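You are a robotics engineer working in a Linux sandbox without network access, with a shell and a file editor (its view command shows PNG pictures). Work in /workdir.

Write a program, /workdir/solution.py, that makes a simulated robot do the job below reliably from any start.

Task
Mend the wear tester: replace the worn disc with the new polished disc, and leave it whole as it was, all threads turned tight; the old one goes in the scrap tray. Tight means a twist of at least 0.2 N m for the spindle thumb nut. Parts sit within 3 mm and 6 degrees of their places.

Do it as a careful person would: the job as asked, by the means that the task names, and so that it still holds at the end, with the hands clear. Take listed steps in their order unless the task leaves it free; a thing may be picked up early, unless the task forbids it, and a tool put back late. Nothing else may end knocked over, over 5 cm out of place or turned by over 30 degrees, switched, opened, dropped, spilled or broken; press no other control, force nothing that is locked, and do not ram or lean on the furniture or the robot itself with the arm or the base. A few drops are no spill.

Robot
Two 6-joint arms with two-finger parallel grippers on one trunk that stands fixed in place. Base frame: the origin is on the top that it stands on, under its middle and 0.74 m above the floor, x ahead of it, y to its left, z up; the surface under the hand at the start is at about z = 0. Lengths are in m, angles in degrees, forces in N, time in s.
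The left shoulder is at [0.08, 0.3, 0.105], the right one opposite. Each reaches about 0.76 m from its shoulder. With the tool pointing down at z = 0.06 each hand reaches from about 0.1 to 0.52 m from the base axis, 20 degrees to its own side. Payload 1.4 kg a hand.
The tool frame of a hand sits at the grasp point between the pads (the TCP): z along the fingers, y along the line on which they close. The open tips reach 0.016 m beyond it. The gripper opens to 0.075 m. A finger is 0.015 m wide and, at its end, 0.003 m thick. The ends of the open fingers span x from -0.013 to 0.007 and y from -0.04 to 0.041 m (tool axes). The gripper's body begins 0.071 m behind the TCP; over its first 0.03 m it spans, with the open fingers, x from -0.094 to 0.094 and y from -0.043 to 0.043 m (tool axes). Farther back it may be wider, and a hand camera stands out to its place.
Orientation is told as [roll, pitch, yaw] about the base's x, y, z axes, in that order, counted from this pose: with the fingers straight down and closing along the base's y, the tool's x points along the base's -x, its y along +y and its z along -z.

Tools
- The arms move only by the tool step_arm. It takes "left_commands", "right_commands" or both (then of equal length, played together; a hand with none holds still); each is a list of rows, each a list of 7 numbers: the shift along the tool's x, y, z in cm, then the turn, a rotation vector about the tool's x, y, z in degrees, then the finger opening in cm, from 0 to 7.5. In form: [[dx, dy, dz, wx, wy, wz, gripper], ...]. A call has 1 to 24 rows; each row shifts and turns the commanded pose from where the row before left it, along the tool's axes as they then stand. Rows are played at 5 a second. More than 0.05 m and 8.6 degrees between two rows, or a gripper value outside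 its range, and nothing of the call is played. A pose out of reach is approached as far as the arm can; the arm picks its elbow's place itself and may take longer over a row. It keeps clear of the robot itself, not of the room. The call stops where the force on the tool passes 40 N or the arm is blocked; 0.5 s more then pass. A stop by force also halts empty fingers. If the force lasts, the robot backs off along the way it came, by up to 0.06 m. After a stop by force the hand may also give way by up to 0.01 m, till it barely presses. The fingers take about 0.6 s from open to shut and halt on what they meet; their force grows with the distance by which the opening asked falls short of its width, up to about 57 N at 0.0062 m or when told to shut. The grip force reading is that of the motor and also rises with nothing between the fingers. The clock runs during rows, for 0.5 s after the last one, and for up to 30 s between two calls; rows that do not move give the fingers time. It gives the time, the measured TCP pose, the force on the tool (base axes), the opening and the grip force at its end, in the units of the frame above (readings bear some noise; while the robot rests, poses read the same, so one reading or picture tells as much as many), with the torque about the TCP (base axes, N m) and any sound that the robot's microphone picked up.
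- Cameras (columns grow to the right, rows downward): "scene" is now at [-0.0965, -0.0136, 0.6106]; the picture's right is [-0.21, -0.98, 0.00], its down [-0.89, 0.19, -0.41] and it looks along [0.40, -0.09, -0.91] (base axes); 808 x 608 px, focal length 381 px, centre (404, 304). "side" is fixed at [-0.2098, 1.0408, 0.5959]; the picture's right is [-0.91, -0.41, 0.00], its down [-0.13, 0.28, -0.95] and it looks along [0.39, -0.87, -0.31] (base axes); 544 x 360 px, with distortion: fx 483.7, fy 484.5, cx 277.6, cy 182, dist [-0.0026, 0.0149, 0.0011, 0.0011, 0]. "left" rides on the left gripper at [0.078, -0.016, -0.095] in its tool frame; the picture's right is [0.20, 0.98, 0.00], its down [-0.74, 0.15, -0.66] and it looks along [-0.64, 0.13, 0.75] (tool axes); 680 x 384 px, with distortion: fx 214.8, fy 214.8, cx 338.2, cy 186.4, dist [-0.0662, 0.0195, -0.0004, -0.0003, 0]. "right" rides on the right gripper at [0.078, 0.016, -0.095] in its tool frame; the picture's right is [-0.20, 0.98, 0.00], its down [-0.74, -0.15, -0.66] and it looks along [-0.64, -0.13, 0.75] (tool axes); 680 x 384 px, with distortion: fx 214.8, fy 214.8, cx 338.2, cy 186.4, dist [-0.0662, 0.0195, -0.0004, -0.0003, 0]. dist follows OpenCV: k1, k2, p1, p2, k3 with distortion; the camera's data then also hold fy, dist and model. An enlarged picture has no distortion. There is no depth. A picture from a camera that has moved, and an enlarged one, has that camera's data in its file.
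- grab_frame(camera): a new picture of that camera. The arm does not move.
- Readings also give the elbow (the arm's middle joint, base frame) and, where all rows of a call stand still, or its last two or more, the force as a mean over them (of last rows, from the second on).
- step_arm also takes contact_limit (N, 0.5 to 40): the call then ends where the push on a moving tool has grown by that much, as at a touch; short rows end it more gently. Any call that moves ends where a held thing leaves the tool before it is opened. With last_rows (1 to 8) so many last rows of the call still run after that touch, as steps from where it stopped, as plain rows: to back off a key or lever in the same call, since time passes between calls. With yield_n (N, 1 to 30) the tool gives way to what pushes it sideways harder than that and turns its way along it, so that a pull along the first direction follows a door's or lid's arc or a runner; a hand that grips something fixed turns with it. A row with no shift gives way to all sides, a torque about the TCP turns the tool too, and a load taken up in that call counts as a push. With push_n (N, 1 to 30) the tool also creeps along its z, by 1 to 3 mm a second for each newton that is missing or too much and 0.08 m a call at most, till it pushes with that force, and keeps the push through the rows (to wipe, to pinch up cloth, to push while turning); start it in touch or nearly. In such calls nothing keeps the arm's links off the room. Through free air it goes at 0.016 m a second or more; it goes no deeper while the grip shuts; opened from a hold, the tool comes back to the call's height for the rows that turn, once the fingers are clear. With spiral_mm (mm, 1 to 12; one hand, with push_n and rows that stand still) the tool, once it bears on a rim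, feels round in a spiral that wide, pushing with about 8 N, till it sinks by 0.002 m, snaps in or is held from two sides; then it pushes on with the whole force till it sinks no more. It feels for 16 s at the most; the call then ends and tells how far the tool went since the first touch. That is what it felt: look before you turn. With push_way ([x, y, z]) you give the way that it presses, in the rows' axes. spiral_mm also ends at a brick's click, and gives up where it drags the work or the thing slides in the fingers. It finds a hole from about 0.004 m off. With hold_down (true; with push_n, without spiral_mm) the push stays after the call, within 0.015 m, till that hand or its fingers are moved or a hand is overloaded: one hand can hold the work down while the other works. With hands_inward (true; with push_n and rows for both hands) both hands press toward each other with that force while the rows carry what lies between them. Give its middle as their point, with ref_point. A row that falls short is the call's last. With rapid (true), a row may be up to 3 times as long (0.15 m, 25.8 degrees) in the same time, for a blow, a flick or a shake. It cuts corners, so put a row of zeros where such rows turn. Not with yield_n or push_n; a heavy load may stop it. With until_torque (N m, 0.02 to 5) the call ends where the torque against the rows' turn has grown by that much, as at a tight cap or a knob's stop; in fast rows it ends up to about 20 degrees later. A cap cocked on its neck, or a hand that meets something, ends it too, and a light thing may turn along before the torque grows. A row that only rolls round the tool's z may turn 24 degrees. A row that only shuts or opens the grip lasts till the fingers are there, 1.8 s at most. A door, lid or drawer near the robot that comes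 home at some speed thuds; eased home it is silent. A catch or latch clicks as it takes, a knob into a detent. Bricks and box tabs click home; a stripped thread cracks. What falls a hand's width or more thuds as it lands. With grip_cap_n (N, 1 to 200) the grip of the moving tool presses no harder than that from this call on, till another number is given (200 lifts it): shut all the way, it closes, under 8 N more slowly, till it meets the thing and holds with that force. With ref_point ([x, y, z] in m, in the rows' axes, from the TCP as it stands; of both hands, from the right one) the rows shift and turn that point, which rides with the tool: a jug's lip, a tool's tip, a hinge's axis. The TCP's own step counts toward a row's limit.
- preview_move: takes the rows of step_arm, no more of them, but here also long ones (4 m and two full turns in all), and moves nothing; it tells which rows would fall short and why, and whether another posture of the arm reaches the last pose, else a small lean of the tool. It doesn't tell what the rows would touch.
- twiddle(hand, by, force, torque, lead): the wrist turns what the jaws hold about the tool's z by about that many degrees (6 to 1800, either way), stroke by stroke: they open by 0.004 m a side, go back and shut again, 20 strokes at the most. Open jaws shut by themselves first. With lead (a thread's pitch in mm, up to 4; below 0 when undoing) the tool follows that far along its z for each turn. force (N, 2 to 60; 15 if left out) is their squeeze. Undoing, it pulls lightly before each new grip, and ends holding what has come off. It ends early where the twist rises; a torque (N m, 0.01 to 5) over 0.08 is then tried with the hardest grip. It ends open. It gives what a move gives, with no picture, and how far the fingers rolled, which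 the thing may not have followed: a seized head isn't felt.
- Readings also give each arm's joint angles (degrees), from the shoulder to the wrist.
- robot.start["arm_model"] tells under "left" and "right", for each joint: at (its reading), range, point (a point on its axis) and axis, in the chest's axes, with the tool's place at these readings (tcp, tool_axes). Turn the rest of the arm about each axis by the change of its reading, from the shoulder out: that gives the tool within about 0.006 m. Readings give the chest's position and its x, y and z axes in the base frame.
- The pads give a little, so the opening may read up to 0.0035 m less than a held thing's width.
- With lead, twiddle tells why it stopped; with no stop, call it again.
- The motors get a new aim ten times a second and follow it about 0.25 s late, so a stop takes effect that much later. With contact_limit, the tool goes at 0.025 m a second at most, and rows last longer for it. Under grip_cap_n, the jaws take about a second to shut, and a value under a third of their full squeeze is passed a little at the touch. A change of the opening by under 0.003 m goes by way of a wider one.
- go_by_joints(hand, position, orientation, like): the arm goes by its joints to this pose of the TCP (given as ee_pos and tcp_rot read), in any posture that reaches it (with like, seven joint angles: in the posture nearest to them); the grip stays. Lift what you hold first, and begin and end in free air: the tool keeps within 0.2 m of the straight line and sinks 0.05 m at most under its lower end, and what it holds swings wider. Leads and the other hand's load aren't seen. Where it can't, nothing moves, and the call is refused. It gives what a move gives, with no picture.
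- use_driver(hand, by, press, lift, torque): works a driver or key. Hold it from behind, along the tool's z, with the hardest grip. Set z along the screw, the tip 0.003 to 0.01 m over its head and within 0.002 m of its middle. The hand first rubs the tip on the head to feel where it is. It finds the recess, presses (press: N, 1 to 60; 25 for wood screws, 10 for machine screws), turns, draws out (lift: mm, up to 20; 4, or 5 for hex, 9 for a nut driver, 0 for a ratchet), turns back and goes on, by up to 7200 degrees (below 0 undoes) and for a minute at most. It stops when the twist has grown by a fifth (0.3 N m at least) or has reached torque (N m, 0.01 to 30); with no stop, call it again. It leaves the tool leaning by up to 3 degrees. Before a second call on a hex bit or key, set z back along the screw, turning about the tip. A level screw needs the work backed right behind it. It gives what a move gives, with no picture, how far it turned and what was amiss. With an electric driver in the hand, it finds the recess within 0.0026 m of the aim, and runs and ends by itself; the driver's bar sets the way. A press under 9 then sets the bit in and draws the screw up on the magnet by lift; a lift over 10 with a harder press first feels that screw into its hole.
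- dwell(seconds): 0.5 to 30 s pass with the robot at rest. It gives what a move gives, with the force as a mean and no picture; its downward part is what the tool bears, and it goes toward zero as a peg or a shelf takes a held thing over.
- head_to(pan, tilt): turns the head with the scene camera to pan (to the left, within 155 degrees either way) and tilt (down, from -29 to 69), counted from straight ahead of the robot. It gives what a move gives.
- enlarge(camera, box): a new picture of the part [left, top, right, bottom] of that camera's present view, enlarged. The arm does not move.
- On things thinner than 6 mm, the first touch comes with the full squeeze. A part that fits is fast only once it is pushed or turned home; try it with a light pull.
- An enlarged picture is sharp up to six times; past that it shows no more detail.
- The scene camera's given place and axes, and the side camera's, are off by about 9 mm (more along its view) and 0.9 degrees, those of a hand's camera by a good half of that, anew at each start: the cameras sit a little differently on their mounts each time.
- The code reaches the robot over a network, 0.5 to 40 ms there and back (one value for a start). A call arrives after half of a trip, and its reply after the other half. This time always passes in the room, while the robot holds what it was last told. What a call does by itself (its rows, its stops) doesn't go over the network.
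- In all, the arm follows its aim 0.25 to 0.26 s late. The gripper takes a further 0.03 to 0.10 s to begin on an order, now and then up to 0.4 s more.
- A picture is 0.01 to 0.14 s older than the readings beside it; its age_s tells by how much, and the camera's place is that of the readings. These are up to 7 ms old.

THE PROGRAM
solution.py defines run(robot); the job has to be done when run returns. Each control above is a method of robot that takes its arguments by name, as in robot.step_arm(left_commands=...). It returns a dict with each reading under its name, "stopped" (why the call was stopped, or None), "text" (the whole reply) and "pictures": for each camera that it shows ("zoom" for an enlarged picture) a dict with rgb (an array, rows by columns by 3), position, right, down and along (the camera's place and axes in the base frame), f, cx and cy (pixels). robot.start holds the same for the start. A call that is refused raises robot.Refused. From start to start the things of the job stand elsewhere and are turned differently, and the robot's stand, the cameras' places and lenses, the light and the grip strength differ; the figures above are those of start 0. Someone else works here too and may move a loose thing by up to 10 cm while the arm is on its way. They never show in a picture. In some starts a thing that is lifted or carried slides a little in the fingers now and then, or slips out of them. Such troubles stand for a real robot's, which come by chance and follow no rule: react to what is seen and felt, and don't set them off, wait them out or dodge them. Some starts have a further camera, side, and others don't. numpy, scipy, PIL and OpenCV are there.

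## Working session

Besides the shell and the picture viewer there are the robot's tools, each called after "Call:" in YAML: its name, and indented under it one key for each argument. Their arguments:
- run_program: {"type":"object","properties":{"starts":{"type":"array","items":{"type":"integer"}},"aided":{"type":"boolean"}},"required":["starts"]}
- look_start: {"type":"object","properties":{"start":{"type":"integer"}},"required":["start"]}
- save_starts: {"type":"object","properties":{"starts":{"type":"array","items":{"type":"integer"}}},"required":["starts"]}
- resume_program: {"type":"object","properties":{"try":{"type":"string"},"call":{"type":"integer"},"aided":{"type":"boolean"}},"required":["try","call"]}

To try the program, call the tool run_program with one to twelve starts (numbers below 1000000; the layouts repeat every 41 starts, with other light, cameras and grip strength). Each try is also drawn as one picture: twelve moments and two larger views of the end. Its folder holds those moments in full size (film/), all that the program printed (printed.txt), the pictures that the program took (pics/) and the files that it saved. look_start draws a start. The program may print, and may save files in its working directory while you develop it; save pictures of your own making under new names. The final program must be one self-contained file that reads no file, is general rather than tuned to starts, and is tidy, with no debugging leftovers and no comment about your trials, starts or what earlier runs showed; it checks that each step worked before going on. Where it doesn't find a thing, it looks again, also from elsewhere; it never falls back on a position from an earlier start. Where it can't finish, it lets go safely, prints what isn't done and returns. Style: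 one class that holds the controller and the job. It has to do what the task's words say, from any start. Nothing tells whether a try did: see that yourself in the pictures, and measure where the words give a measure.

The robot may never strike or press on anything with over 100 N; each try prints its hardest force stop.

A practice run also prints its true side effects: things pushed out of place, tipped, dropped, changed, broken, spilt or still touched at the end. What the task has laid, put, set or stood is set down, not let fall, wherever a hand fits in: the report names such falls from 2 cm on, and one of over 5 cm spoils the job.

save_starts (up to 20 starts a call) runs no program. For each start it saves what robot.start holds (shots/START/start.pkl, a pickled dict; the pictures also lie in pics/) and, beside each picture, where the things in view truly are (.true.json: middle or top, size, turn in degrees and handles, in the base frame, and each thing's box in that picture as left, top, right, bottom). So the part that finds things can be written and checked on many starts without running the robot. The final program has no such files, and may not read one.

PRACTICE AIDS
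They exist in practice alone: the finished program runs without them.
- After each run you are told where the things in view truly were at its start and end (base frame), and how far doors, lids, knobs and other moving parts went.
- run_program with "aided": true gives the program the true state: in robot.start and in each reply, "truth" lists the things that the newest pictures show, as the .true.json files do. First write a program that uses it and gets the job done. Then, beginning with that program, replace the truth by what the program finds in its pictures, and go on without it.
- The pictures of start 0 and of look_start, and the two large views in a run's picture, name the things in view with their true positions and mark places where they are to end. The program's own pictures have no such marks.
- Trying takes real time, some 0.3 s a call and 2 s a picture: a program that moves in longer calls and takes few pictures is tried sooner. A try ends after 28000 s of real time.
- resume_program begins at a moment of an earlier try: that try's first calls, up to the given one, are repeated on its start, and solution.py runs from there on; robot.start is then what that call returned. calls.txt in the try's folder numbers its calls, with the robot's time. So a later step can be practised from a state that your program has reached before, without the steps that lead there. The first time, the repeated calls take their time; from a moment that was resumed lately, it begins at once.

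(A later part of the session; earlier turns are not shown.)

```bash
cd /workdir/dev; cat p6_table.py; sed -n 1,260p p7_job.py
```

```text
# ---------------------------------------------------------------- the table seen from above

CELL = 4 * MM
GRID = np.stack(np.meshgrid(np.arange(-0.2, 0.8, CELL), np.arange(-0.9, 0.8, CELL), [0.0], indexing='ij'), -1)[:, :, 0]


def cell_values(field, points):
    index = np.clip(((points[..., :2] - GRID[0, 0, :2]) / CELL).round().astype(int), 0, np.array(field.shape) - 1)
    return field[index[..., 0], index[..., 1]]


def likeness(colours, colour):
    """1 for this colour in brighter or dimmer light, toward 0 for others. A strong colour may be paled by glare."""
    def nearness(shade):
        ratio = np.log((colours + 20.0) / (shade + 20.0))
        light = ratio.mean(-1)
        tolerance = 0.085 if colour is GREEN else 0.13 + 0.15 * np.ptp(np.log(shade))
        return np.exp(-np.sum((ratio - light[..., None]) ** 2, -1) / tolerance ** 2 - (light / 0.7) ** 2)

    return np.max([nearness(np.add(colour, glare)) for glare in np.arange(0, 0.5 * np.ptp(colour), 30)], 0)


def colour_match(view, body, others):
    """How well the picture shows the body's colours, from 0 to 1: the least of its coloured solids in sight."""
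    (solids, T), eye, matches = body, view.pose[:3, 3], [1.0]
    for solid in (solid for solid in solids if not np.isnan(solid.colour[0])):
        points = surface_points([solid], 4 * MM)
        points = carry(T, points + 0.3 * (points.mean(0) - points))
        pixels = project(view, points)
        seen = in_picture(view, pixels) & (cast([([solid], T)], eye, points)[0] <= cast([body] + others, eye, points)[0])
        matches.append((likeness(sample(view.rgb, pixels)[seen], solid.colour).sum() + 0.01 * len(seen))
                       / (seen.sum() + 0.1 * len(seen)))
    return min(matches)


def mimicked(view, body, others):
    """Whether the body's edges mostly lie where the view would show those of the others anyway."""
    own, known = (visible_edges(view, bodies, [], MM) for bodies in ([body], others))
    reach = 1.5 * MM * magnification(view, body[1][None, :3, 3])
    return np.mean(cdist(own.pixels, known.pixels).min(1, initial=np.inf) < reach) > 0.55


def outline_mask(view, clouds):
    """The pixels covered by the convex hulls of these point clouds."""
    mask = np.zeros(view.size[::-1], np.uint8)
    for cloud in clouds:
        cloud = cloud[(cloud - view.pose[:3, 3]) @ view.pose[:3, 2] > 0.01]
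        if len(cloud):
            pixels = np.clip(project(view, cloud), -3000, 3000).round().astype(np.int32)
            cv2.fillConvexPoly(mask, cv2.convexHull(pixels), 1)
    return mask


def in_sight(view, hidden, height):
    """For each cell of a level plane, its pixel and whether the view shows it."""
    pixels = project(view, GRID + height * UP)
    ahead = (GRID - view.pose[:3, 3]) @ view.pose[:3, 2] > 0.05
    return pixels, ahead & in_picture(view, pixels) & (sample(hidden, pixels) == 0)


def white_balance(view, hidden):
    """The gains that give the table its own green."""
    pixels, seen = in_sight(view, hidden, 0.0)
    near = seen & (np.abs(GRID[..., 0] - 0.2) < 0.2) & (np.abs(GRID[..., 1] + 0.1) < 0.4)
    return GREEN / np.median(sample(view.rgb, pixels)[near], axis=0) if near.any() else np.ones(3)


def top_view(view, hidden, height):
    """The colours on a level plane, cell by cell, and which cells are in sight."""
    pixels, seen = in_sight(view, hidden, height)
    return sample(view.rgb, pixels) * white_balance(view, hidden), seen


def likely_places(view, hidden, thing, count):
    """Poses on the table where something of this thing's colour and outline stands free."""
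    colours, seen = top_view(view, hidden, thing.height / 2)
    bare = likeness(colours, GREEN)
    inside = np.where(seen, (likeness(colours, thing.colour) + 1 - bare) / 2, 0.35).astype(np.float32)
    around = np.where(seen, bare, 0.5).astype(np.float32)
    centre, half = thing.outline.reshape(2, 2).mean(1), np.ptp(thing.outline.reshape(2, 2), axis=1) / 2
    rim = 4 * MM + min(thing.height, 0.05) / 3
    n = int((np.linalg.norm(half) + 2 * rim + 0.02) / CELL)
    offsets = np.stack(np.meshgrid(*[np.arange(-n, n + 1) * CELL] * 2, indexing='ij'), -1)
    yaws, scores = np.arange(0, min(thing.symmetry, 180) or 1, 7.5), []
    for yaw in yaws:
        local = offsets @ turn(z=yaw)[:2, :2]
        out = (np.abs(local) - half).max(-1) if thing.symmetry else np.linalg.norm(local, axis=-1) - half[0]
        core, ring = (out < 0).astype(np.float32), ((out > rim) & (out < rim + 14 * MM)).astype(np.float32)
        freedom = np.maximum(cv2.filter2D(around, -1, ring / ring.sum()), 0)
        scores.append(cv2.filter2D(inside, -1, core / core.sum()) * freedom ** 0.7)
    score = np.max(scores, 0)
    peaks = np.argwhere((score == maximum_filter(score, 11)) & (score > max(0.3, 0.7 * score.max())))
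    places = []
    for i, j in sorted(peaks, key=lambda peak: -score[tuple(peak)])[:count]:
        yaw = yaws[np.argmax([s[i, j] for s in scores])]
        places += [shift(*GRID[i, j]) @ turn(z=yaw + flip) @ shift(*-centre)
                   for flip in ((0, 180) if thing.symmetry == 360 else (0,))]
    return places


def zoom_box(view, points, most=5.0):
    """A box of the picture's own shape around these points."""
    pixels = np.clip(project(view, points), 0, view.size)
    scale = np.clip((np.ptp(pixels, axis=0) / view.size).max(), 1 / most, 1.0)
    corner = np.clip((pixels.min(0) + pixels.max(0) - scale * view.size) / 2, 0, (1 - scale) * view.size)
    return [int(round(v)) for v in (*corner, *(corner + scale * view.size))]


def padded(points, margin):
    return np.vstack([points + sign * margin * axis for axis in np.eye(3) for sign in (-1, 1)])


def sightings(view, earlier, hidden, part, near):
    """Pixels where something of this part's size and colour shows, the likeliest first. It has to be absent
    from the earlier pictures or, with none, to differ from the table."""
    def soft(rgb):
        return np.log(cv2.GaussianBlur(rgb, (0, 0), 1.0) + 20)

    colours = view.rgb * white_balance(view, hidden)
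    novelty = 1 - likeness(colours, GREEN)
    if earlier:
        changes = [soft(view.rgb) - soft(rgb) for rgb in earlier]
        novelty = np.min([np.linalg.norm(d - 0.7 * d.mean(-1, keepdims=True), axis=-1) for d in changes], 0) / 0.2
    shiny = np.isnan(part.solids[0].colour[0])
    score = np.minimum(novelty, 1) * (hidden == 0) * (0.1 + shiny + likeness(colours, part.colour))
    length, width = magnification(view, near) * 2 * part.outline[[1, 3]]
    score = cv2.GaussianBlur(score.astype(np.float32), (0, 0), 0.3 * width)
    peaks = np.argwhere((score == maximum_filter(score, int(length))) & (score > 0.2 * score.max()))
    far = np.linalg.norm((back_project(view, peaks[:, ::-1], 0.02) - near)[:, :2], axis=1)
    return peaks[np.argsort(-score[tuple(peaks.T)] / (1 + (far / 0.25) ** 2)), ::-1].astype(float)


def round_poses(view, pixel, part, ground):
    """The poses in which a round part that shows at this pixel is borne by one of the ground bodies."""
    for way in lies(part):
        for level in LEVELS:
            centre = back_project(view, pixel, level - lowest(part.solids, way))[0]
            if bears(ground, centre, level):
                yield shift(*centre) @ way


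def bridge_poses(view, pixel, hidden, ground):
    """The poses, level or sloping, in which the bridge touches the ground bodies and fills the red patch at this
    pixel. On the table, one of its ends may be hidden."""
    red = (likeness(view.rgb * white_balance(view, hidden), RED) > 0.3) & (hidden == 0)
    size = int(0.03 * magnification(view, back_project(view, pixel, 0.05))) | 1
    patches = cv2.connectedComponents(cv2.dilate(red.astype(np.uint8), np.ones((size, size))))[1]
    patch = np.argwhere(red & (patches == patches[int(pixel[1]), int(pixel[0])]))[:, ::-1]
    if len(patch) < 30:
        return
    points = back_project(view, patch, 0.05)
    along = points @ np.linalg.eigh(np.cov(points.T))[1][:, -1]
    ends = [patch[side > np.percentile(side, 99.5) - 8 * MM].mean(0) for side in (along, -along)]
    for a, b in product(*[[back_project(view, end, height)[0] for height in (0.01, 0.05, 0.1)] for end in ends]):
        (x, y, z), length = b - a, np.linalg.norm(b - a)
        frame = shift(*(a + b) / 2) @ turn(z=np.arctan2(y, x) / DEG) @ turn(y=-np.arcsin(z / length) / DEG)
        gap = distance_to_bodies(np.linspace(a, b, 20), ground).min()
        lack = 2 * BRIDGE.outline[1] - 0.01 - length
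        if -0.015 < gap < 0.025 and -0.025 < lack < (0.1 if a[2] + b[2] < 0.03 else 0.02):
            slides = (0,) if lack < 0.02 else (-lack / 2, lack / 2)
            yield from (frame @ shift(slide) @ way for slide in slides for way in lies(BRIDGE))


# ---------------------------------------------------------------- the job

class WearTesterRepair:
    """Strips the tester, swaps its disc and builds it up again.

    Poses are kept in the base frame as the scene camera sees it. Each hand's readings are corrected
    by what its own camera shows. A step that goes wrong raises RuntimeError and is tried again.
    """

    def __init__(self, robot):
        self.robot = robot
        self.right, self.left = self.hands = [self.make_hand(name) for name in ('right', 'left')]
        self.active = self.right
        self.pin_known, self.tight = False, True
        self.nut_rise, self.misses = 0.0, 0
        self.first_pictures = []
        self.scene_error = np.eye(4)
        self.places = {name: ('lost', np.eye(4)) for name in THINGS}
        self.places.update({name: (support, seat(name, support)) for name, support in AS_FOUND.items()})
        self.table = np.zeros(GRID.shape[:2])
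        self.stray = np.ones(GRID.shape[:2])
        self.note(robot.start)
        for hand in self.hands:
            hand.aim = hand.read

    def make_hand(self, name):
        start = self.robot.start
        return NS(name=name, arm=arm_geometry(start['arm_model'][name], np.array(start['chest position'])),
                  side=1 if name == 'left' else -1, lens=start['pictures'][name], mount=nominal_mount(name), offset=np.zeros(3), skew=np.eye(4),
                  calibrated=False, errors={}, trim=np.zeros(6), opening=WIDE_OPEN, holds=None, width=0.0)

    def other(self, hand):
        return self.left if hand is self.right else self.right

    def nearest_hand(self, T):
        return min(self.hands, key=lambda hand: distance_from(hand.arm, T))

    # ------------------------------------------------------------ readings and moves

    def note(self, reply):
        for hand in self.hands:
            if hand.name + '_ee_pos' in reply:
                hand.read = shift(*reply[hand.name + '_ee_pos'])
                hand.read[:3, :3] = Rotation.from_euler('xyz', reply[hand.name + '_tcp_rot'], degrees=True).as_matrix()
                hand.read = hand.read @ FINGERS_DOWN
                hand.gap = reply[hand.name + '_finger_gap']
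                hand.twist = reply[hand.name + '_ft_torque'][2]
        return reply

    def skew_at(self, hand, T):
        plane = turn(z=polar(hand.arm, T)[0])
        return plane @ hand.skew @ inv(plane)

    def pose(self, hand):
        """Where the tool truly is."""
        return at(self.skew_at(hand, hand.read) @ hand.read, hand.read[:3, 3] + hand.offset)

    def as_read(self, hand, T):
        """What the readings say when the tool truly is at T."""
        T = at(T, T[:3, 3] - hand.offset)
        return at(inv(self.skew_at(hand, T)) @ T, T[:3, 3])

    def learn_pose(self, hand, T):
        """Notes that the tool truly is at T, and remembers the readings' error hereabouts."""
        plane = turn(z=polar(hand.arm, hand.read)[0])
        hand.offset = T[:3, 3] - hand.read[:3, 3]
        hand.skew = at(inv(plane) @ T @ inv(hand.read) @ plane, 0)
        hand.errors = {xy: error for xy, error in hand.errors.items() if np.linalg.norm(T[:2, 3] - xy) > 0.08}
        hand.errors[tuple(T[:2, 3])] = hand.offset, hand.skew

    def expect_error(self, hand, T):
        """Takes on the readings' error that was seen nearest to T."""
        if hand.errors:
            hand.offset, hand.skew = hand.errors[min(hand.errors, key=lambda xy: np.linalg.norm(T[:2, 3] - xy))]

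    def play(self, hand, rows, **options):
        """Plays rows; after a stop the robot's aim is where the tool stands."""
        self.active = hand
        for first in range(0, len(rows), 24):
            reply = self.note(self.robot.step_arm(**{hand.name + '_commands': rows[first:first + 24]}, **options))
            if reply['stopped'] or any('out of reach' in key for key in reply):
                hand.aim, hand.trim = hand.read, np.zeros(6)
                return False
        return True

    def follow(self, hand, aims, pace=8 * MM, rest=1, **options):
        """Takes the robot's aim through these poses by at most pace a row; tells whether it got to the end."""
        rows, swing = [], min(pace * 6, (20 if options.get('rapid') else 8) * DEG)
        opening = 0.0 if hand.holds else hand.opening * 100
        for aim in aims:
            d = difference(aim, hand.aim)
            count = int(max(np.linalg.norm(d[:3]) / pace, np.linalg.norm(d[3:]) / swing)) + 1
            poses = [blend(hand.aim, aim, k / count) for k in range(count + 1)]
            for A, B in zip(poses, poses[1:]):
                step = inv(A) @ B
                rows.append([*step[:3, 3] * 100, *rotvec(step) / DEG, opening])
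            hand.aim = aim
        rows += [[0] * 6 + [opening]] * rest
        ended = self.play(hand, [[float(v) for v in row] for row in rows], **options)
        self.check_hold(hand)
        return ended

    def drive(self, hand, goals, pace=8 * MM, rest=1, **options):
        """Like follow, but for true poses of the tool."""
        return self.follow(hand, [nudged(self.as_read(hand, goal), hand.trim) for goal in goals], pace, rest, **options)

    def move(self, hand, goals, pace=8 * MM, **options):
        if not self.drive(hand, goals, pace, **options):
            raise RuntimeError(f'the {hand.name} arm was stopped on its way')

    def descend(self, hand, goal, tolerance=1 * MM, tries=3, height_counts=True):
        """Comes down on the goal and takes up the joints' lag, at the last with a hop."""
        lags = []
        for attempt in range(tries):
            lags.append(np.clip(difference(hand.aim, hand.read), -MOST_LAG, MOST_LAG))
            hand.trim = lags[-1] if attempt < 2 else np.r_[(lags[1] + lags[-1])[:2] / 2, lags[1][2:]]
            self.move(hand, [raised(goal, 10 * MM)] * (attempt > 1) + [goal], 6 * MM)
            miss = difference(goal, self.pose(hand))
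            if np.linalg.norm(miss * (1, 1, 0.7 if height_counts else 0.2, 0.05, 0.05, 0.05)) < tolerance:
                break
            if np.linalg.norm(miss[3:]) < 0.6 * DEG:
                goal = at(self.pose(hand), goal[:3, 3])
        return miss

    def set_fingers(self, hand, opening):
        hand.opening = min(opening, WIDE_OPEN)
        self.follow(hand, [], rest=3)

    def grip(self, hand, name, width):
        self.set_fingers(hand, 0.0)
        hand.width = width
        if abs(hand.gap - width + 0.5 * MM) > 4 * MM:
            self.lose(name)

    def check_hold(self, hand):
        if hand.holds and hand.gap < hand.width / 2:
            name, hand.holds = hand.holds, None
            self.lose(name, 'slipped out of the fingers')

    # ------------------------------------------------------------ what is where

    def root(self, name):
        """The thing that stands on the table and bears this one (or a hand, or 'lost')."""
        support = self.places[name][0]
        return name if support == 'table' else self.root(support) if support in THINGS else support

    def where(self, name):
        support, local = self.places[name]
        if support in THINGS:
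            return self.where(support) @ local
        holder = [hand for hand in self.hands if hand.name == support]
        return self.pose(holder[0]) @ local if holder else local

    def forget(self, name):
        if name == 'bridge' == self.places['pin'][0]:
            self.forget('pin')
        self.places[name] = ('lost', self.where(name))

    def lose(self, name, how='is not where it was'):
        self.forget(name)
        raise RuntimeError(f'the {name} {how}')

    def astray(self, name):
        """Whether a thing lies about otherwise than upright on the table."""
        support, T = self.places[name]
        return support == 'table' and (tilt_of(T) > 1 or T[2, 3] > 10 * MM)

    def bodies(self, root):
        return [(THINGS[name].solids, self.where(name)) for name in self.places if self.root(name) == root]

    def standing(self, but=None):
        """All bodies on the table, but those of one root."""
        return [body for name, (support, _) in self.places.items() if support == 'table' and name != but
                for body in self.bodies(name)]

    def ground(self, name):
        """All that a loose thing can lie on."""
        return self.standing(name) + [TABLE]

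    def assign(self, name, support, local):
        self.places[name] = (support, local)
        if name == 'bridge' and self.places['pin'][0] == 'bridge':
            drop = PIN_DROP.get(support, PIN_DROP['hand'])
            self.places['pin'] = ('bridge', shift(BUSH, 0, -drop) @ turn(z=yaw_of(self.places['pin'][1])))

    @contextmanager
    def supposing(self, name, support, local):
        """For the time being, takes a part to be there."""
        last = self.places[name]
        self.assign(name, support, local)
        try:
            yield
        finally:
            self.assign(name, *last)

    def extent(self, name):
        """How far a part, with what it bears and what goes through it, reaches below and above its foot."""
        bodies = [(THINGS[name].solids, np.eye(4))]
        bodies += [(THINGS[other].solids, local) for other, (support, local) in self.places.items() if support == name]
        heights = corners_of(bodies)[:, 2]
        return max(-heights.min(), 0.0), max(heights.max(), engagement(name, self.places[name][0]))

    def gripper(self, hand):
        return finger_solids(hand.gap) + GRIPPER_BODY, self.pose(hand)

    def links(self, hand, read):
        """The arm as segments with their radii."""
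        joints = [hand.arm.base, *posture(hand.arm, read).joints]
        return list(zip(joints, joints[1:], (0.05, 0.055, 0.05, 0.045)))

    # ------------------------------------------------------------ looking

    def picture(self, camera, box=None):
        if box is None:
            return self.robot.grab_frame(camera=camera)['pictures'][camera]
        return self.robot.enlarge(camera=camera, box=box)['pictures']['zoom']

    def scene_view(self, box=None):
        view = make_view(self.picture('scene', box))
        view.pose = self.scene_error @ view.pose
        return view

    def hand_view(self, hand, points=None):
        """A picture by the hand's camera, enlarged on these points."""
        lens = make_view(hand.lens, self.pose(hand) @ hand.mount)
        return make_view(self.picture(hand.name, None if points is None else zoom_box(lens, points)), lens.pose)

    def fit(self, view, bodies, others, pivot, sigma, search, spacing, enough=0.0):
        return fit_shapes(view, bodies, others, pivot, np.array(sigma), search, spacing, enough)

    def calibrate(self, hand):
        """Finds how the camera sits on the hand from the outline of the open fingers."""
        fingers = self.gripper(hand)
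        outline = np.vstack([line for solid in fingers[0] for line in solid.lines])
        view = self.hand_view(hand, padded(carry(fingers[1], outline), 8 * MM))
        found = self.fit(view, [(fingers[0] + BACKDROP, fingers[1])], [], fingers[1], [0.004] * 3 + [0.006] * 3,
                         0.012, 1.5 * MM, GOOD_FIT)
        hand.calibrated = found.share > 0.68
        if hand.calibrated:
            hand.mount = inv(fingers[1]) @ inv(found.motion) @ fingers[1] @ hand.mount

    def introduce(self, hand):
        """Before a hand's first work: ties its readings to the scene by a look at the tester from afar."""
        if hand.errors:
            return
        bearing = polar(hand.arm, self.where('tester'))[0]
        if not hand.calibrated:
            self.set_fingers(hand, WIDE_OPEN)
            self.calibrate(hand)
        for aside in (0, -25, 25):
            if not hand.calibrated:
                self.look_out(hand, bearing + aside)
                self.calibrate(hand)
        if not hand.calibrated:
            raise RuntimeError(f'the {hand.name} camera does not show its fingers')
        self.look_out(hand, bearing)
        if not any(self.look_at(hand, 'tester', search) for search in (0.03, 0.06, 0.1)):
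            self.lose('tester')
```

```bash
cd /workdir/dev; sed -n 260,680p p7_job.py
```

```text
            self.lose('tester')

    def hidden(self, view, bodies, margin=12 * MM):
        """Pixels of a view that the robot or these bodies cover."""
        clouds = [padded(carry(T, solid.corners), margin) for solids, T in bodies for solid in solids]
        clouds += [padded(np.array([POLE[0], 0.3 * UP]), 1.2 * POLE[2])]
        for hand in self.hands:
            solids, T = self.gripper(hand)
            clouds += [padded(carry(T, solid.corners), 5 * MM) for solid in solids]
            if np.linalg.norm(view.pose[:3, 3] - T[:3, 3]) > 0.15:
                clouds += [padded(np.array([a, b]), 1.2 * radius) for a, b, radius in self.links(hand, hand.read)]
                clouds += [corners_of([(CAMERA_BODY, T)] + self.bodies(hand.name))]
        return outline_mask(view, clouds)

    def survey(self):
        """Notes where the table is bare and where things other than the job's stand; gives the picture."""
        view = self.scene_view()
        colours, seen = top_view(view, self.hidden(view, self.standing()), 0.0)
        bare = cv2.medianBlur(likeness(colours, GREEN).astype(np.float32), 3) > 0.3
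        self.table[seen] = np.where(bare, 1, -1)[seen]
        self.map_strays()
        self.overview = NS(**{**vars(view), 'rgb': None})
        return view.rgb

    def map_strays(self):
        stray = cv2.morphologyEx((self.table < 0).astype(np.uint8), cv2.MORPH_OPEN, np.ones((5, 5))) > 0
        self.stray = (distance_transform_edt(~stray) - distance_transform_edt(stray)) * CELL

    def enter(self, name, T):
        """Notes a thing that was found; the table that it hides no longer counts as taken by a stray."""
        self.assign(name, 'table', T)
        if name == 'bridge' and self.astray(name) and self.places['pin'][0] == 'table':
            self.forget('pin')  # it may still be in the bush
        covered = outline_mask(self.overview, [padded(corners_of(self.bodies(name)), 12 * MM)])
        self.table[(sample(covered, project(self.overview, GRID)) > 0) & (self.table < 0)] = 0
        self.map_strays()

    def view_by(self, hand, points=None):
        """A picture by a hand's camera, or the scene's if there is no hand, enlarged on these points."""
        if hand:
            return self.hand_view(hand, points)
        return self.scene_view(None if points is None else zoom_box(self.overview, points))

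    def spot(self, name, hand=None):
        """Looks for a thing that stands upright anywhere on the table."""
        wide, others = self.view_by(hand), self.obstacles(None)
        hidden = self.hidden(wide, self.standing())
        with self.supposing(name, 'table', np.eye(4)):
            shape = self.bodies(name)

        def fit_at(view, T, sigma, search, enough=0.0):
            bodies = [(solids, T @ local) for solids, local in shape]
            found = self.fit(view, bodies + [TABLE], others, T, sigma, search, 2.5 * MM, enough)
            return found, found.motion @ T

        guesses = [fit_at(wide, T, [0.02, 0.02, 0.008, 0.01, 0.01, 0.12], 0.02)
                   for T in likely_places(wide, hidden, THINGS[name], 4)]
        guesses = [(found.merit, T) for found, T in guesses if abs(found.d[2]) < 0.035]
        if not guesses:
            return False
        T = max(guesses, key=lambda guess: guess[0])[1]
        view = self.view_by(hand, padded(carry(T, corners_of(shape)), 0.025))
        found, T = fit_at(view, T, [0.01] * 3 + [0.02, 0.02, 0.05], 0.01, GOOD_FIT)
        if found.share < 0.55 or found.count < 25:
            return False
        if name == 'tester':
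            self.right.errors, self.left.errors = {}, {}
        if name == 'tester' and not hand:
            self.scene_error = upright(T, 0) @ inv(T) @ self.scene_error
        else:
            T = at(T, back_project(view, project(view, T[:3, 3]), 0.0)[0])
        self.enter(name, upright(T, 0))
        return True

    def identify(self, name, view, guesses, sigma, search, pivot=None, least=0.45):
        """A part's pose by the best fit from these guesses that finds the least share of its edges, or None.
        A part is rather taken to rest on a face."""
        part, best = THINGS[name], (0.0, None)
        others = [body for body in self.obstacles(None) if body[0] is not part.solids] + [TABLE]
        for T in guesses:
            slack = 3 if pivot is None and (part is BRIDGE or nearest_rest(part, T) is None) else 1
            found = self.fit(view, [(part.solids, T)], others, shift(*middle(part, T)) if pivot is None else pivot,
                             np.multiply(sigma, (1, 1, 1, slack, slack, 1)), search, part.spacing)
            T = found.motion @ T
            if found.share > least and found.count > 20:
                match = colour_match(view, (part.solids, T), others)
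                score = found.evidence * (0.05 + min(match, 0.3)) * (0.8 if nearest_rest(part, T) is None else 1.0)
                if score > best[0] and (name != 'pin' or pivot is not None or match > 0.3):
                    best = score, T
        return best[1]

    def may_lie_at(self, T):
        """Whether a place is within reach and not within a large stray, which may bear pictures of the parts."""
        near = np.linalg.norm(GRID[..., :2] - T[:2, 3], axis=-1) < 0.05
        return T[0, 3] > -0.12 and distance_from(self.nearest_hand(T).arm, T) < 0.6 and self.stray[near].min(initial=0) > -0.05

    def search(self, name, hand=None):
        """Looks for a part that may lie anyhow and anywhere, and makes sure of it from close by."""
        part, wide, last, ground = THINGS[name], self.view_by(hand), self.places[name], self.ground(name)
        alike = ['tray'] if part is BRIDGE else THINGS if hand and name.endswith('disc') else AS_FOUND
        hidden = self.hidden(wide, [(THINGS[other].solids, self.where(other)) for other in alike
                                    if self.root(other) in THINGS], (15 if part is BRIDGE else 2) * MM)
        sigma = [0.008, 0.008, 0.015 if part is BRIDGE else 0.002, 0.05, 0.05, 0.25]
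        candidates = (list(bridge_poses(wide, pixel, hidden, ground) if part is BRIDGE
                           else round_poses(wide, pixel, part, ground))
                      for pixel in sightings(wide, [] if hand else self.first_pictures, hidden, part, last[1][:3, 3]))
        for guesses in islice((guesses for guesses in candidates if guesses and self.may_lie_at(guesses[0])), 4):
            view = self.view_by(hand, padded(corners_of([(part.solids, T) for T in guesses]), 0.025))
            T = self.identify(name, view, guesses, sigma, 0.014, least=0.5 if name == 'pin' else 0.6)
            if T is not None:
                with self.supposing(name, 'table', settled(part, T, ground)):
                    T = self.examine(name)
                if T is not None:
                    self.enter(name, T)
                    return True
                if hand:
                    break
        return False

    def look_over(self, name):
        """Brings the camera of a hand close over a part, where little hides it; gives that hand."""
        part, T = THINGS[name], self.where(name)
        hand = self.right if np.all(polar(self.right.arm, T)[:2] < (75, 0.5)) else self.nearest_hand(T)
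        self.make_way(hand)
        hand.opening = WIDE_OPEN
        bearing, radius, height = polar(hand.arm, shift(*middle(part, T)))[:3] + (0, 0, 0.05 * (part is BRIDGE))
        points, cloud, posts = carry(T, surface_points(part.solids, 8 * MM)), self.cloud(hand), []
        for roll, rise, inward in product((0, -50, 50, -100, 100), (0.07, 0.09, 0.11, 0.14, 0.18), (0, 0.04, 0.08)):
            post = from_polar(hand.arm, [bearing, max(radius - inward, 0.17), height + rise, 0, 0, roll])
            post = self.reachable(hand, post)
            known, stray, ease = self.clearance(hand, post, cloud, self.obstacles(hand))
            camera, screens = make_view(hand.lens, post @ hand.mount), [(finger_solids(WIDE_OPEN), post)]
            seen = np.mean((cast(self.obstacles(hand, name) + screens, camera.pose[:3, 3], points)[0] > 1)
                           & in_picture(camera, project(camera, points), 70))
            merit = 5 * seen - (rise + inward / 2) / 0.05 - abs(roll) / 100 - 30 * (self.room(hand, post) < 3)
            posts.append((merit + min(known, 0.02) / 0.002 + min(stray, 0.01) / 0.02 + ease, post))
        self.hover(hand, max(posts, key=lambda post: post[0])[1])
        return hand

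    def examine(self, name):
        """Takes a close look at a loose part; gives the pose in which it lies, or None if it isn't there."""
        part, hand, ground = THINGS[name], self.look_over(name), self.ground(name)
        self.look_beside(hand, name, WIDE)
        T = self.where(name)
        frames = [at(np.eye(4), middle(part, T))]
        if part is BRIDGE:
            frames = [at(T, middle(part, T)) @ shift(slide) for slide in (0, -0.03, 0.03)]
        guesses = [T] + [frame @ way for frame in frames for way in lies(part)]
        view = self.hand_view(hand, padded(corners_of([(part.solids, T) for T in guesses]), 0.02))
        sigma = [0.01, 0.01, 0.015 if part is BRIDGE else 0.004, 0.05, 0.05, 0.25]
        seen = self.identify(name, view, guesses, sigma, 0.022)
        if seen is None or mimicked(view, (part.solids, seen), ground):
            return None
        gap = distance_to_bodies(carry(seen, surface_points(part.solids, 0.01)), ground).min()
        if gap > 0.03 or lowest(part.solids, seen) < -0.03:
            return None
        T = settled(part, seen, ground)
        self.learn_pose(hand, raised(self.pose(hand), (middle(part, T) - middle(part, seen))[2]))
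        return T

    def spot_on_seat(self, name):
        """Looks by a hand's camera whether a lost part sits on one of its seats, or is perched above it."""
        for support in (support for part, support in SEATS if part == name and self.root(support) in THINGS):
            home, free = seat(name, support), engagement(name, support)
            with self.supposing(name, support, raised(home, free * (name != 'pin'))):
                hand = self.look_over(name)
            if not self.look_at(hand, support, WIDE, [(THINGS[name].solids, self.where(support) @ home)]):
                continue
            rises = np.arange(-8 * MM, free, 2 * MM) if name == 'pin' else [self.nut_rise * (name == 'nut'), free]
            if self.sits(hand, name, support, [raised(home, rise) for rise in rises]):
                return True
        return False

    def find(self, name):
        """Looks for a thing; where it doesn't show, with the arms elsewhere and by the right hand's camera."""
        if name in AS_FOUND:
            self.free_hands()
            if self.spot_on_seat(name):
                return
        look = self.search if name in AS_FOUND else self.spot
        if look(name):
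            return
        self.stand_aside(self.left)
        for bearing in (-45, 45, 0, 80, -80, 20, -20):
            self.look_out(self.right, bearing)
            if look(name) or look(name, self.right):
                return
        if name == 'stand' == self.places['new disc'][0]:
            self.lose('new disc')
        raise LookupError(f'the {name} is nowhere to be seen')

    def look_out(self, hand, bearing):
        self.hover(hand, from_polar(hand.arm, [bearing, 0.2, 0.21, -20, 0, 0]))

    def look_beside(self, hand, name, search):
        """For a part that lies loose on the tester: corrects the hand's pose by the tester."""
        if self.places[name][0] == 'table' and middle(THINGS[name], self.where(name))[2] > 0.035:
            self.look_at(hand, 'tester', search)

    def look_at(self, hand, name, search=NARROW, cover=()):
        """Corrects the hand's pose, and the place of a thing on the table, by the hand's camera; tells whether
        the thing was seen. It may be off by search, and hidden in part by the bodies of cover."""
        self.look_beside(hand, name, search)
        root = self.root(name)
        bodies, T, thing = self.bodies(root), self.where(root), THINGS[root]
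        view = self.hand_view(hand, padded(corners_of(bodies), search + 0.002))
        others = self.standing(root) + [self.gripper(hand), *self.bodies(hand.name), *cover]
        pivot = at(turn(z=yaw_of(T)), middle(thing, T) + thing.height / 2 * UP)

        def within(search):
            sigma = [0.01, 0.01, 0.004, 0.02, 0.02, 0.06] if root in AS_FOUND else [search / 3] * 3 + [0.05] * 3
            if search == NARROW:
                sigma = [0.003, 0.003, 0.002, 0.012, 0.012, 0.02]
            if self.astray(root):
                sigma[3:] = 0.05, 0.05, 0.08
            enough = 0.9 if root == 'bridge' else GOOD_FIT  # its long edges also fit when it is shifted along them
            return self.fit(view, bodies + [TABLE], others, pivot, sigma, search, thing.spacing,
                            enough * (search > NARROW))

        found = within(search)
        if search == NARROW and found.share < 0.6:
            found = max(found, within(WIDE), key=lambda fit: fit.share + 0.1 * (fit is found))
        if found.share < (0.5 if search == NARROW else 0.54) or found.count < 25:
            return False
        seen = found.motion @ T
        if root != 'tester':
            T = settled(thing, seen, self.ground(root)) if self.astray(root) else upright(seen, T[2, 3])
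        elif hand.errors and exceeds(upright(seen, 0), T, MOST_JUMP):
            self.lose('tester')
        pose = T @ inv(seen) @ self.pose(hand)
        if exceeds(pose, hand.read, MOST_ERROR):
            return False
        self.places[root] = ('table', T)
        self.learn_pose(hand, pose)
        return True

    def sits(self, hand, name, support, seats):
        """Whether the hand's camera sees a part at one of these places on a support; notes at which. Of the pin it
        also notes how it leans in its bush."""
        part, base, pivot = THINGS[name], self.where(support), None
        guesses = [base @ local for local in seats]
        sigma, search = [0.0007, 0.0007, 0.001, 0.01, 0.01, 0.005], 0.0
        if support == 'tray':
            sigma, search = [0.015, 0.015, 0.002, 0.02, 0.02, 0.01], 0.03
        if name == 'pin':
            sigma = [0.002] * 3 + [0.08, 0.08, 0.2] if self.astray(support) else [0.0002] * 3 + [0.02, 0.02, 0.2]
            search, pivot = 0.005, base @ shift(BUSH, 0, 12 * MM)
        view = self.hand_view(hand, padded(corners_of([(part.solids, T) for T in guesses]), search + 0.006))
        seen = self.identify(name, view, guesses, sigma, search, pivot)
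        if seen is None:
            return False
        seen = inv(base) @ seen
        local = min(seats, key=lambda local: abs(local[2, 3] - seen[2, 3]))
        if search == 0 and (abs(local[2, 3] - seen[2, 3]) > 5 * MM or tilt_of(seen) > 5):
            return False
        self.assign(name, support, seen if name == 'pin' else local)
        self.pin_known = name == 'pin'
        return True

    def check_seat(self, hand, name):
        """Makes sure that a part sits where it was put."""
        support, local = self.places[name]
        if not self.sits(hand, name, support, [local]):
            self.lose(name)
        if name == 'bridge' and self.places['pin'][0] == 'bridge':
            self.check_seat(hand, 'pin')

    def look_at_load(self, hand):
        """Corrects how the held part sits in the fingers."""
        name = hand.holds
        T = self.where(name)
        bodies = [(THINGS[name].solids, T)]
        others = [body for body in self.bodies(hand.name) if body[0] is not THINGS[name].solids]
        view = self.hand_view(hand, padded(corners_of(bodies), 0.008))
        pivot = self.pose(hand)
        found = self.fit(view, bodies, others + self.standing() + [self.gripper(hand), TABLE], pivot,
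                         [0.002, 0.0007, 0.002, 0.01, 0.04, 0.01], 0.005, 1.2 * MM)
        if found.share > 0.45 and found.count > 20:
            self.places[name] = (hand.name, inv(pivot) @ found.motion @ T)

    # ------------------------------------------------------------ planning

    def room(self, hand, T):
        return posture(hand.arm, self.as_read(hand, T)).room

    def reachable(self, hand, T, room=3.5, most=45):
        """T, leaning outward (by most degrees at most) and then less to the side, so that it is within reach."""
        q = polar(hand.arm, T)
        choices = (from_polar(hand.arm, q - (0, 0, 0, lean, ease * q[4], 0))
                   for ease in (0, 0.3, 0.6, 1) for lean in np.arange(0, most, 1.5))
        return next((choice for choice in choices if self.room(hand, choice) > room), T)

    def cloud(self, hand):
        """Points all over the hand and its load, in the tool frame."""
        return np.vstack([hand_cloud(round(hand.gap if hand.holds else max(hand.gap, hand.opening), 2))]
                         + [carry(inv(self.pose(hand)) @ T, surface_points(solids, 0.012))
                            for solids, T in self.bodies(hand.name)])

    def clearance(self, hand, T, cloud, bodies):
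        """For a cloud on the tool at T: its and the forearm's distance to known things, its distance to strays,
        and its ease, which falls below zero as it nears the arm's own base or the other's foot."""
        points, own = carry(T, cloud), self.links(hand, self.as_read(hand, T))
        other = self.other(hand)
        forearm = np.linspace(*own[2][:2], 6) + hand.offset
        both = np.vstack([forearm, points])
        distances = [distance_to_segment(both, a, b) - radius - 0.025 for a, b, radius in self.links(other, other.read)]
        distances += [distance_to_segment(both, *POLE[:2]) - POLE[2], distance_to_bodies(both, bodies), both[:, 2]]
        nearest = np.min(distances, 0)
        inner = min(distance_to_segment(points, a, b).min() - radius for a, b, radius in own[:2] + [hand.arm.foot])
        foot = distance_to_segment(points - hand.offset, *other.arm.foot[:2]).min() - other.arm.foot[2]
        return (min(nearest[:6].min() - own[2][2], nearest[6:].min()), cell_values(self.stray, points).min(),
                -(min(inner - 0.025, foot, 0) / 0.013) ** 2)

    def obstacles(self, hand, but=None):
        bodies = [(THINGS[name].solids, self.where(name)) for name in self.places
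                  if but not in (name, self.places[name][0]) and self.root(name) in THINGS]
        return bodies + [self.gripper(other) for other in self.hands if other is not hand]

    def best_stance(self, hand, name, place, grip, spins, rise):
        """The best of the turns about a part's axis for the tool to work there and rise: (merit, tool pose)."""
        cloud = hand_cloud(min(THINGS[name].width + 2 * FINGER_ROOM, WIDE_OPEN))
        cloud, bodies = cloud[cloud[:, 2] < -12 * MM], self.obstacles(hand, name)
        best = (-np.inf, None)
        for spin in spins:
            T = place @ turn(z=spin) @ grip
            room = min(self.room(hand, T), self.room(hand, raised(T, rise)))
            merit = 0.3 * min(room, 12) - (polar(hand.arm, T)[5] / 80) ** 2
            if merit + 5 > best[0]:
                known, stray, ease = self.clearance(hand, T, cloud, bodies)
                merit += min(known, 0.02) / 0.005 + min(stray, 0.02) / 0.02 + ease - 20 * (room < 1 or known < 3 * MM)
                best = max(best, (merit, T), key=lambda stance: stance[0])
        return best

    def stance_on(self, hand, name, target, grip):
        place = self.where(target) @ seat(name, target)
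        if target == 'tray':  # where the tray stands by an arm's foot, its far side is used
            away = (place[:3, 3] - self.nearest_hand(place).arm.base) * (1, 1, 0)
            place = shift(*unit(away) * np.clip(0.17 - np.linalg.norm(away), 0, 12 * MM)) @ place
        return self.best_stance(hand, name, place, grip, [0] if name == 'bridge' else range(0, 360, 10),
                                engagement(name, target) + 0.008)

    def plan_grasp(self, name, target, hands):
        """The hand, and the tool's pose on a part, that suit both where it stands and where it is to go."""
        part, support, place, plans = THINGS[name], self.places[name][0], self.where(name), []
        tips = part.tips if support in THINGS else max(part.tips, 0.8 * MM)
        for hand, (rank, lean), flip in product(hands, enumerate(part.leans), (0, 180) if part is BRIDGE else (0,)):
            grip = grip_on(part, lean, tips)
            if part is BRIDGE:  # the pin has to rise between the gripper's body and its camera
                grip = shift(BUSH) @ turn(z=flip) @ shift(0.02 + 0.09 * np.tan(lean * DEG)) @ grip
            merit, T = self.best_stance(hand, name, place, grip, range(0, 360, part.symmetry or 10),
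                                        engagement(name, support) + 0.008)
            if target != 'table':
                merit = min(merit, self.stance_on(hand, name, target, grip)[0])
            plans.append(NS(merit=merit - 0.15 * rank + 2 * (hand is hands[0]), hand=hand, grasp=inv(place) @ T,
                            width=part.width, way=place[:3, 2], swing=np.eye(4), out=UP))
        return max(plans, key=lambda plan: plan.merit)

    def plan_rescue(self, name):
        """A grasp on a part that lies awkwardly; best one by which it can be stood upright."""
        part, T = THINGS[name], self.where(name)
        in_bush, best = self.places[name][0] == 'bridge', NS(merit=-np.inf)
        # Raised about its tip, a pin that lies in its bush rolls the bridge over and comes out of it.
        swing = at(tipped(part, T, 30), T[:3, 3]) @ inv(T) if in_bush else np.eye(4)
        own = carry(T, surface_points(part.solids, 8 * MM))
        for hand, (tool, width) in product(self.hands, grips_around(part, T)):
            way = -tool[:3, 2]
            out = (swing @ T)[:3, 2] if in_bush else way
            path = [shift(*back * way) @ tool for back in (0, 0.02, 0.04, 0.06)]
            path += [shift(*back * out) @ swing @ tool for back in (0, 0.06) if in_bush]
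            room = min(self.room(hand, pose) for pose in path)
            down = room > 1 and resting_grip(part, inv(tool) @ T)
            if not down:
                continue
            awkward = tilt_of(inv(T) @ tool @ FINGERS_DOWN) / 5 if name == 'pin' else down.rest / 18
            merit = (0.3 * min(room, 10) - 2 * (hand is self.left) - abs(down.tilt - down.rest) / 10 - awkward
                     - (polar(hand.arm, tool)[5] / 100) ** 2 + way[2]
                     - np.linalg.norm(tool[:3, 3] - middle(part, T)) / 0.03)
            if merit + 7 < best.merit:
                continue
            bodies, cloud = self.obstacles(hand, name), hand_cloud(min(width + 2 * FINGER_ROOM, WIDE_OPEN))
            scrape = min(distance_to_bodies(own + out * back, bodies).min() for back in (0.01, 0.02, 0.04))
            bodies += self.bodies(name)[1:]
            known, stray, ease = np.min([self.clearance(hand, raised(pose, 4 * MM), cloud, bodies) for pose in path], 0)
            merit += (min(known, 4 * MM) + min(scrape, 0) * (not in_bush)) / MM - 10 * (known < MM)
            merit += min(stray, 0.02) / 0.007 + ease
            if merit > best.merit:
                best = NS(merit=merit, hand=hand, grasp=inv(T) @ tool, width=width, way=way, swing=swing, out=out)
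        return best

    def plan(self, name, target):
        """How to take a part for its way to the target or, where that can't be, for setting it down more handily."""
        if name == 'pin' or (tilt_of(self.where(name)) > 45 if name == 'bridge' else self.astray(name)):
            return self.plan_rescue(name)
        plan = self.plan_grasp(name, target, [self.left, self.right] if target == 'tray' else [self.right])
        if plan.merit < -5 and self.places[name][0] == 'table':
            plan = self.plan_grasp(name, 'table', self.hands) if name == 'bridge' else plan
            plan = self.plan_rescue(name) if plan.merit < -5 else plan
            plan.merit -= 10
        return plan

    def parking(self, hand, name, down):
        """A tool pose that sets the held part down on bare table, clear of everything and handy for taking it again."""
        part, held = THINGS[name], self.places[name]
        home = self.where('tray' if AS_LEFT[name] == 'tray' else 'tester')
        taker = self.nearest_hand(home) if AS_LEFT[name] == 'tray' else self.right
        under = distance_to_bodies((GRID + 0.003 * UP).reshape(-1, 3), self.standing()).reshape(self.table.shape)
        free = distance_transform_edt((self.table > 0) & (under > 0.005)) * CELL
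        grip = turn(z=-yaw_of(down.tool @ FINGERS_DOWN)) @ down.tool
        lying = settled(part, tipped(part, grip @ held[1], down.rest), [TABLE])
        shape = carry(lying, surface_points(part.solids, 0.01))
        usual = hand is taker and down.tilt == 0 and tilt_of(grip) > 152 and part is not BRIDGE
        stances = []
        for roll in (0, -30, 30) if usual else range(-150, 181, 30):
            spots = []
            for bearing, radius in product(np.arange(-110, 111, 5), np.arange(0.19, 0.39, 0.015)):
                place = shift(*taker.arm.base) @ turn(z=bearing) @ shift(radius) @ turn(z=roll)
                margin = cell_values(free, carry(place, shape)).min()
                far = np.linalg.norm(place[:2, 3] - home[:2, 3])
                if margin > 0.012 and distance_from(hand.arm, place) < 0.5:
                    spots.append((min(margin, 0.055) / 0.012 - far / 0.25 - abs(radius - 0.27) / 0.15, place))
            tried = [(merit + self.best_stance(hand, name, raised(place, 5 * MM), grip, [0], 0.03)[0], place)
```

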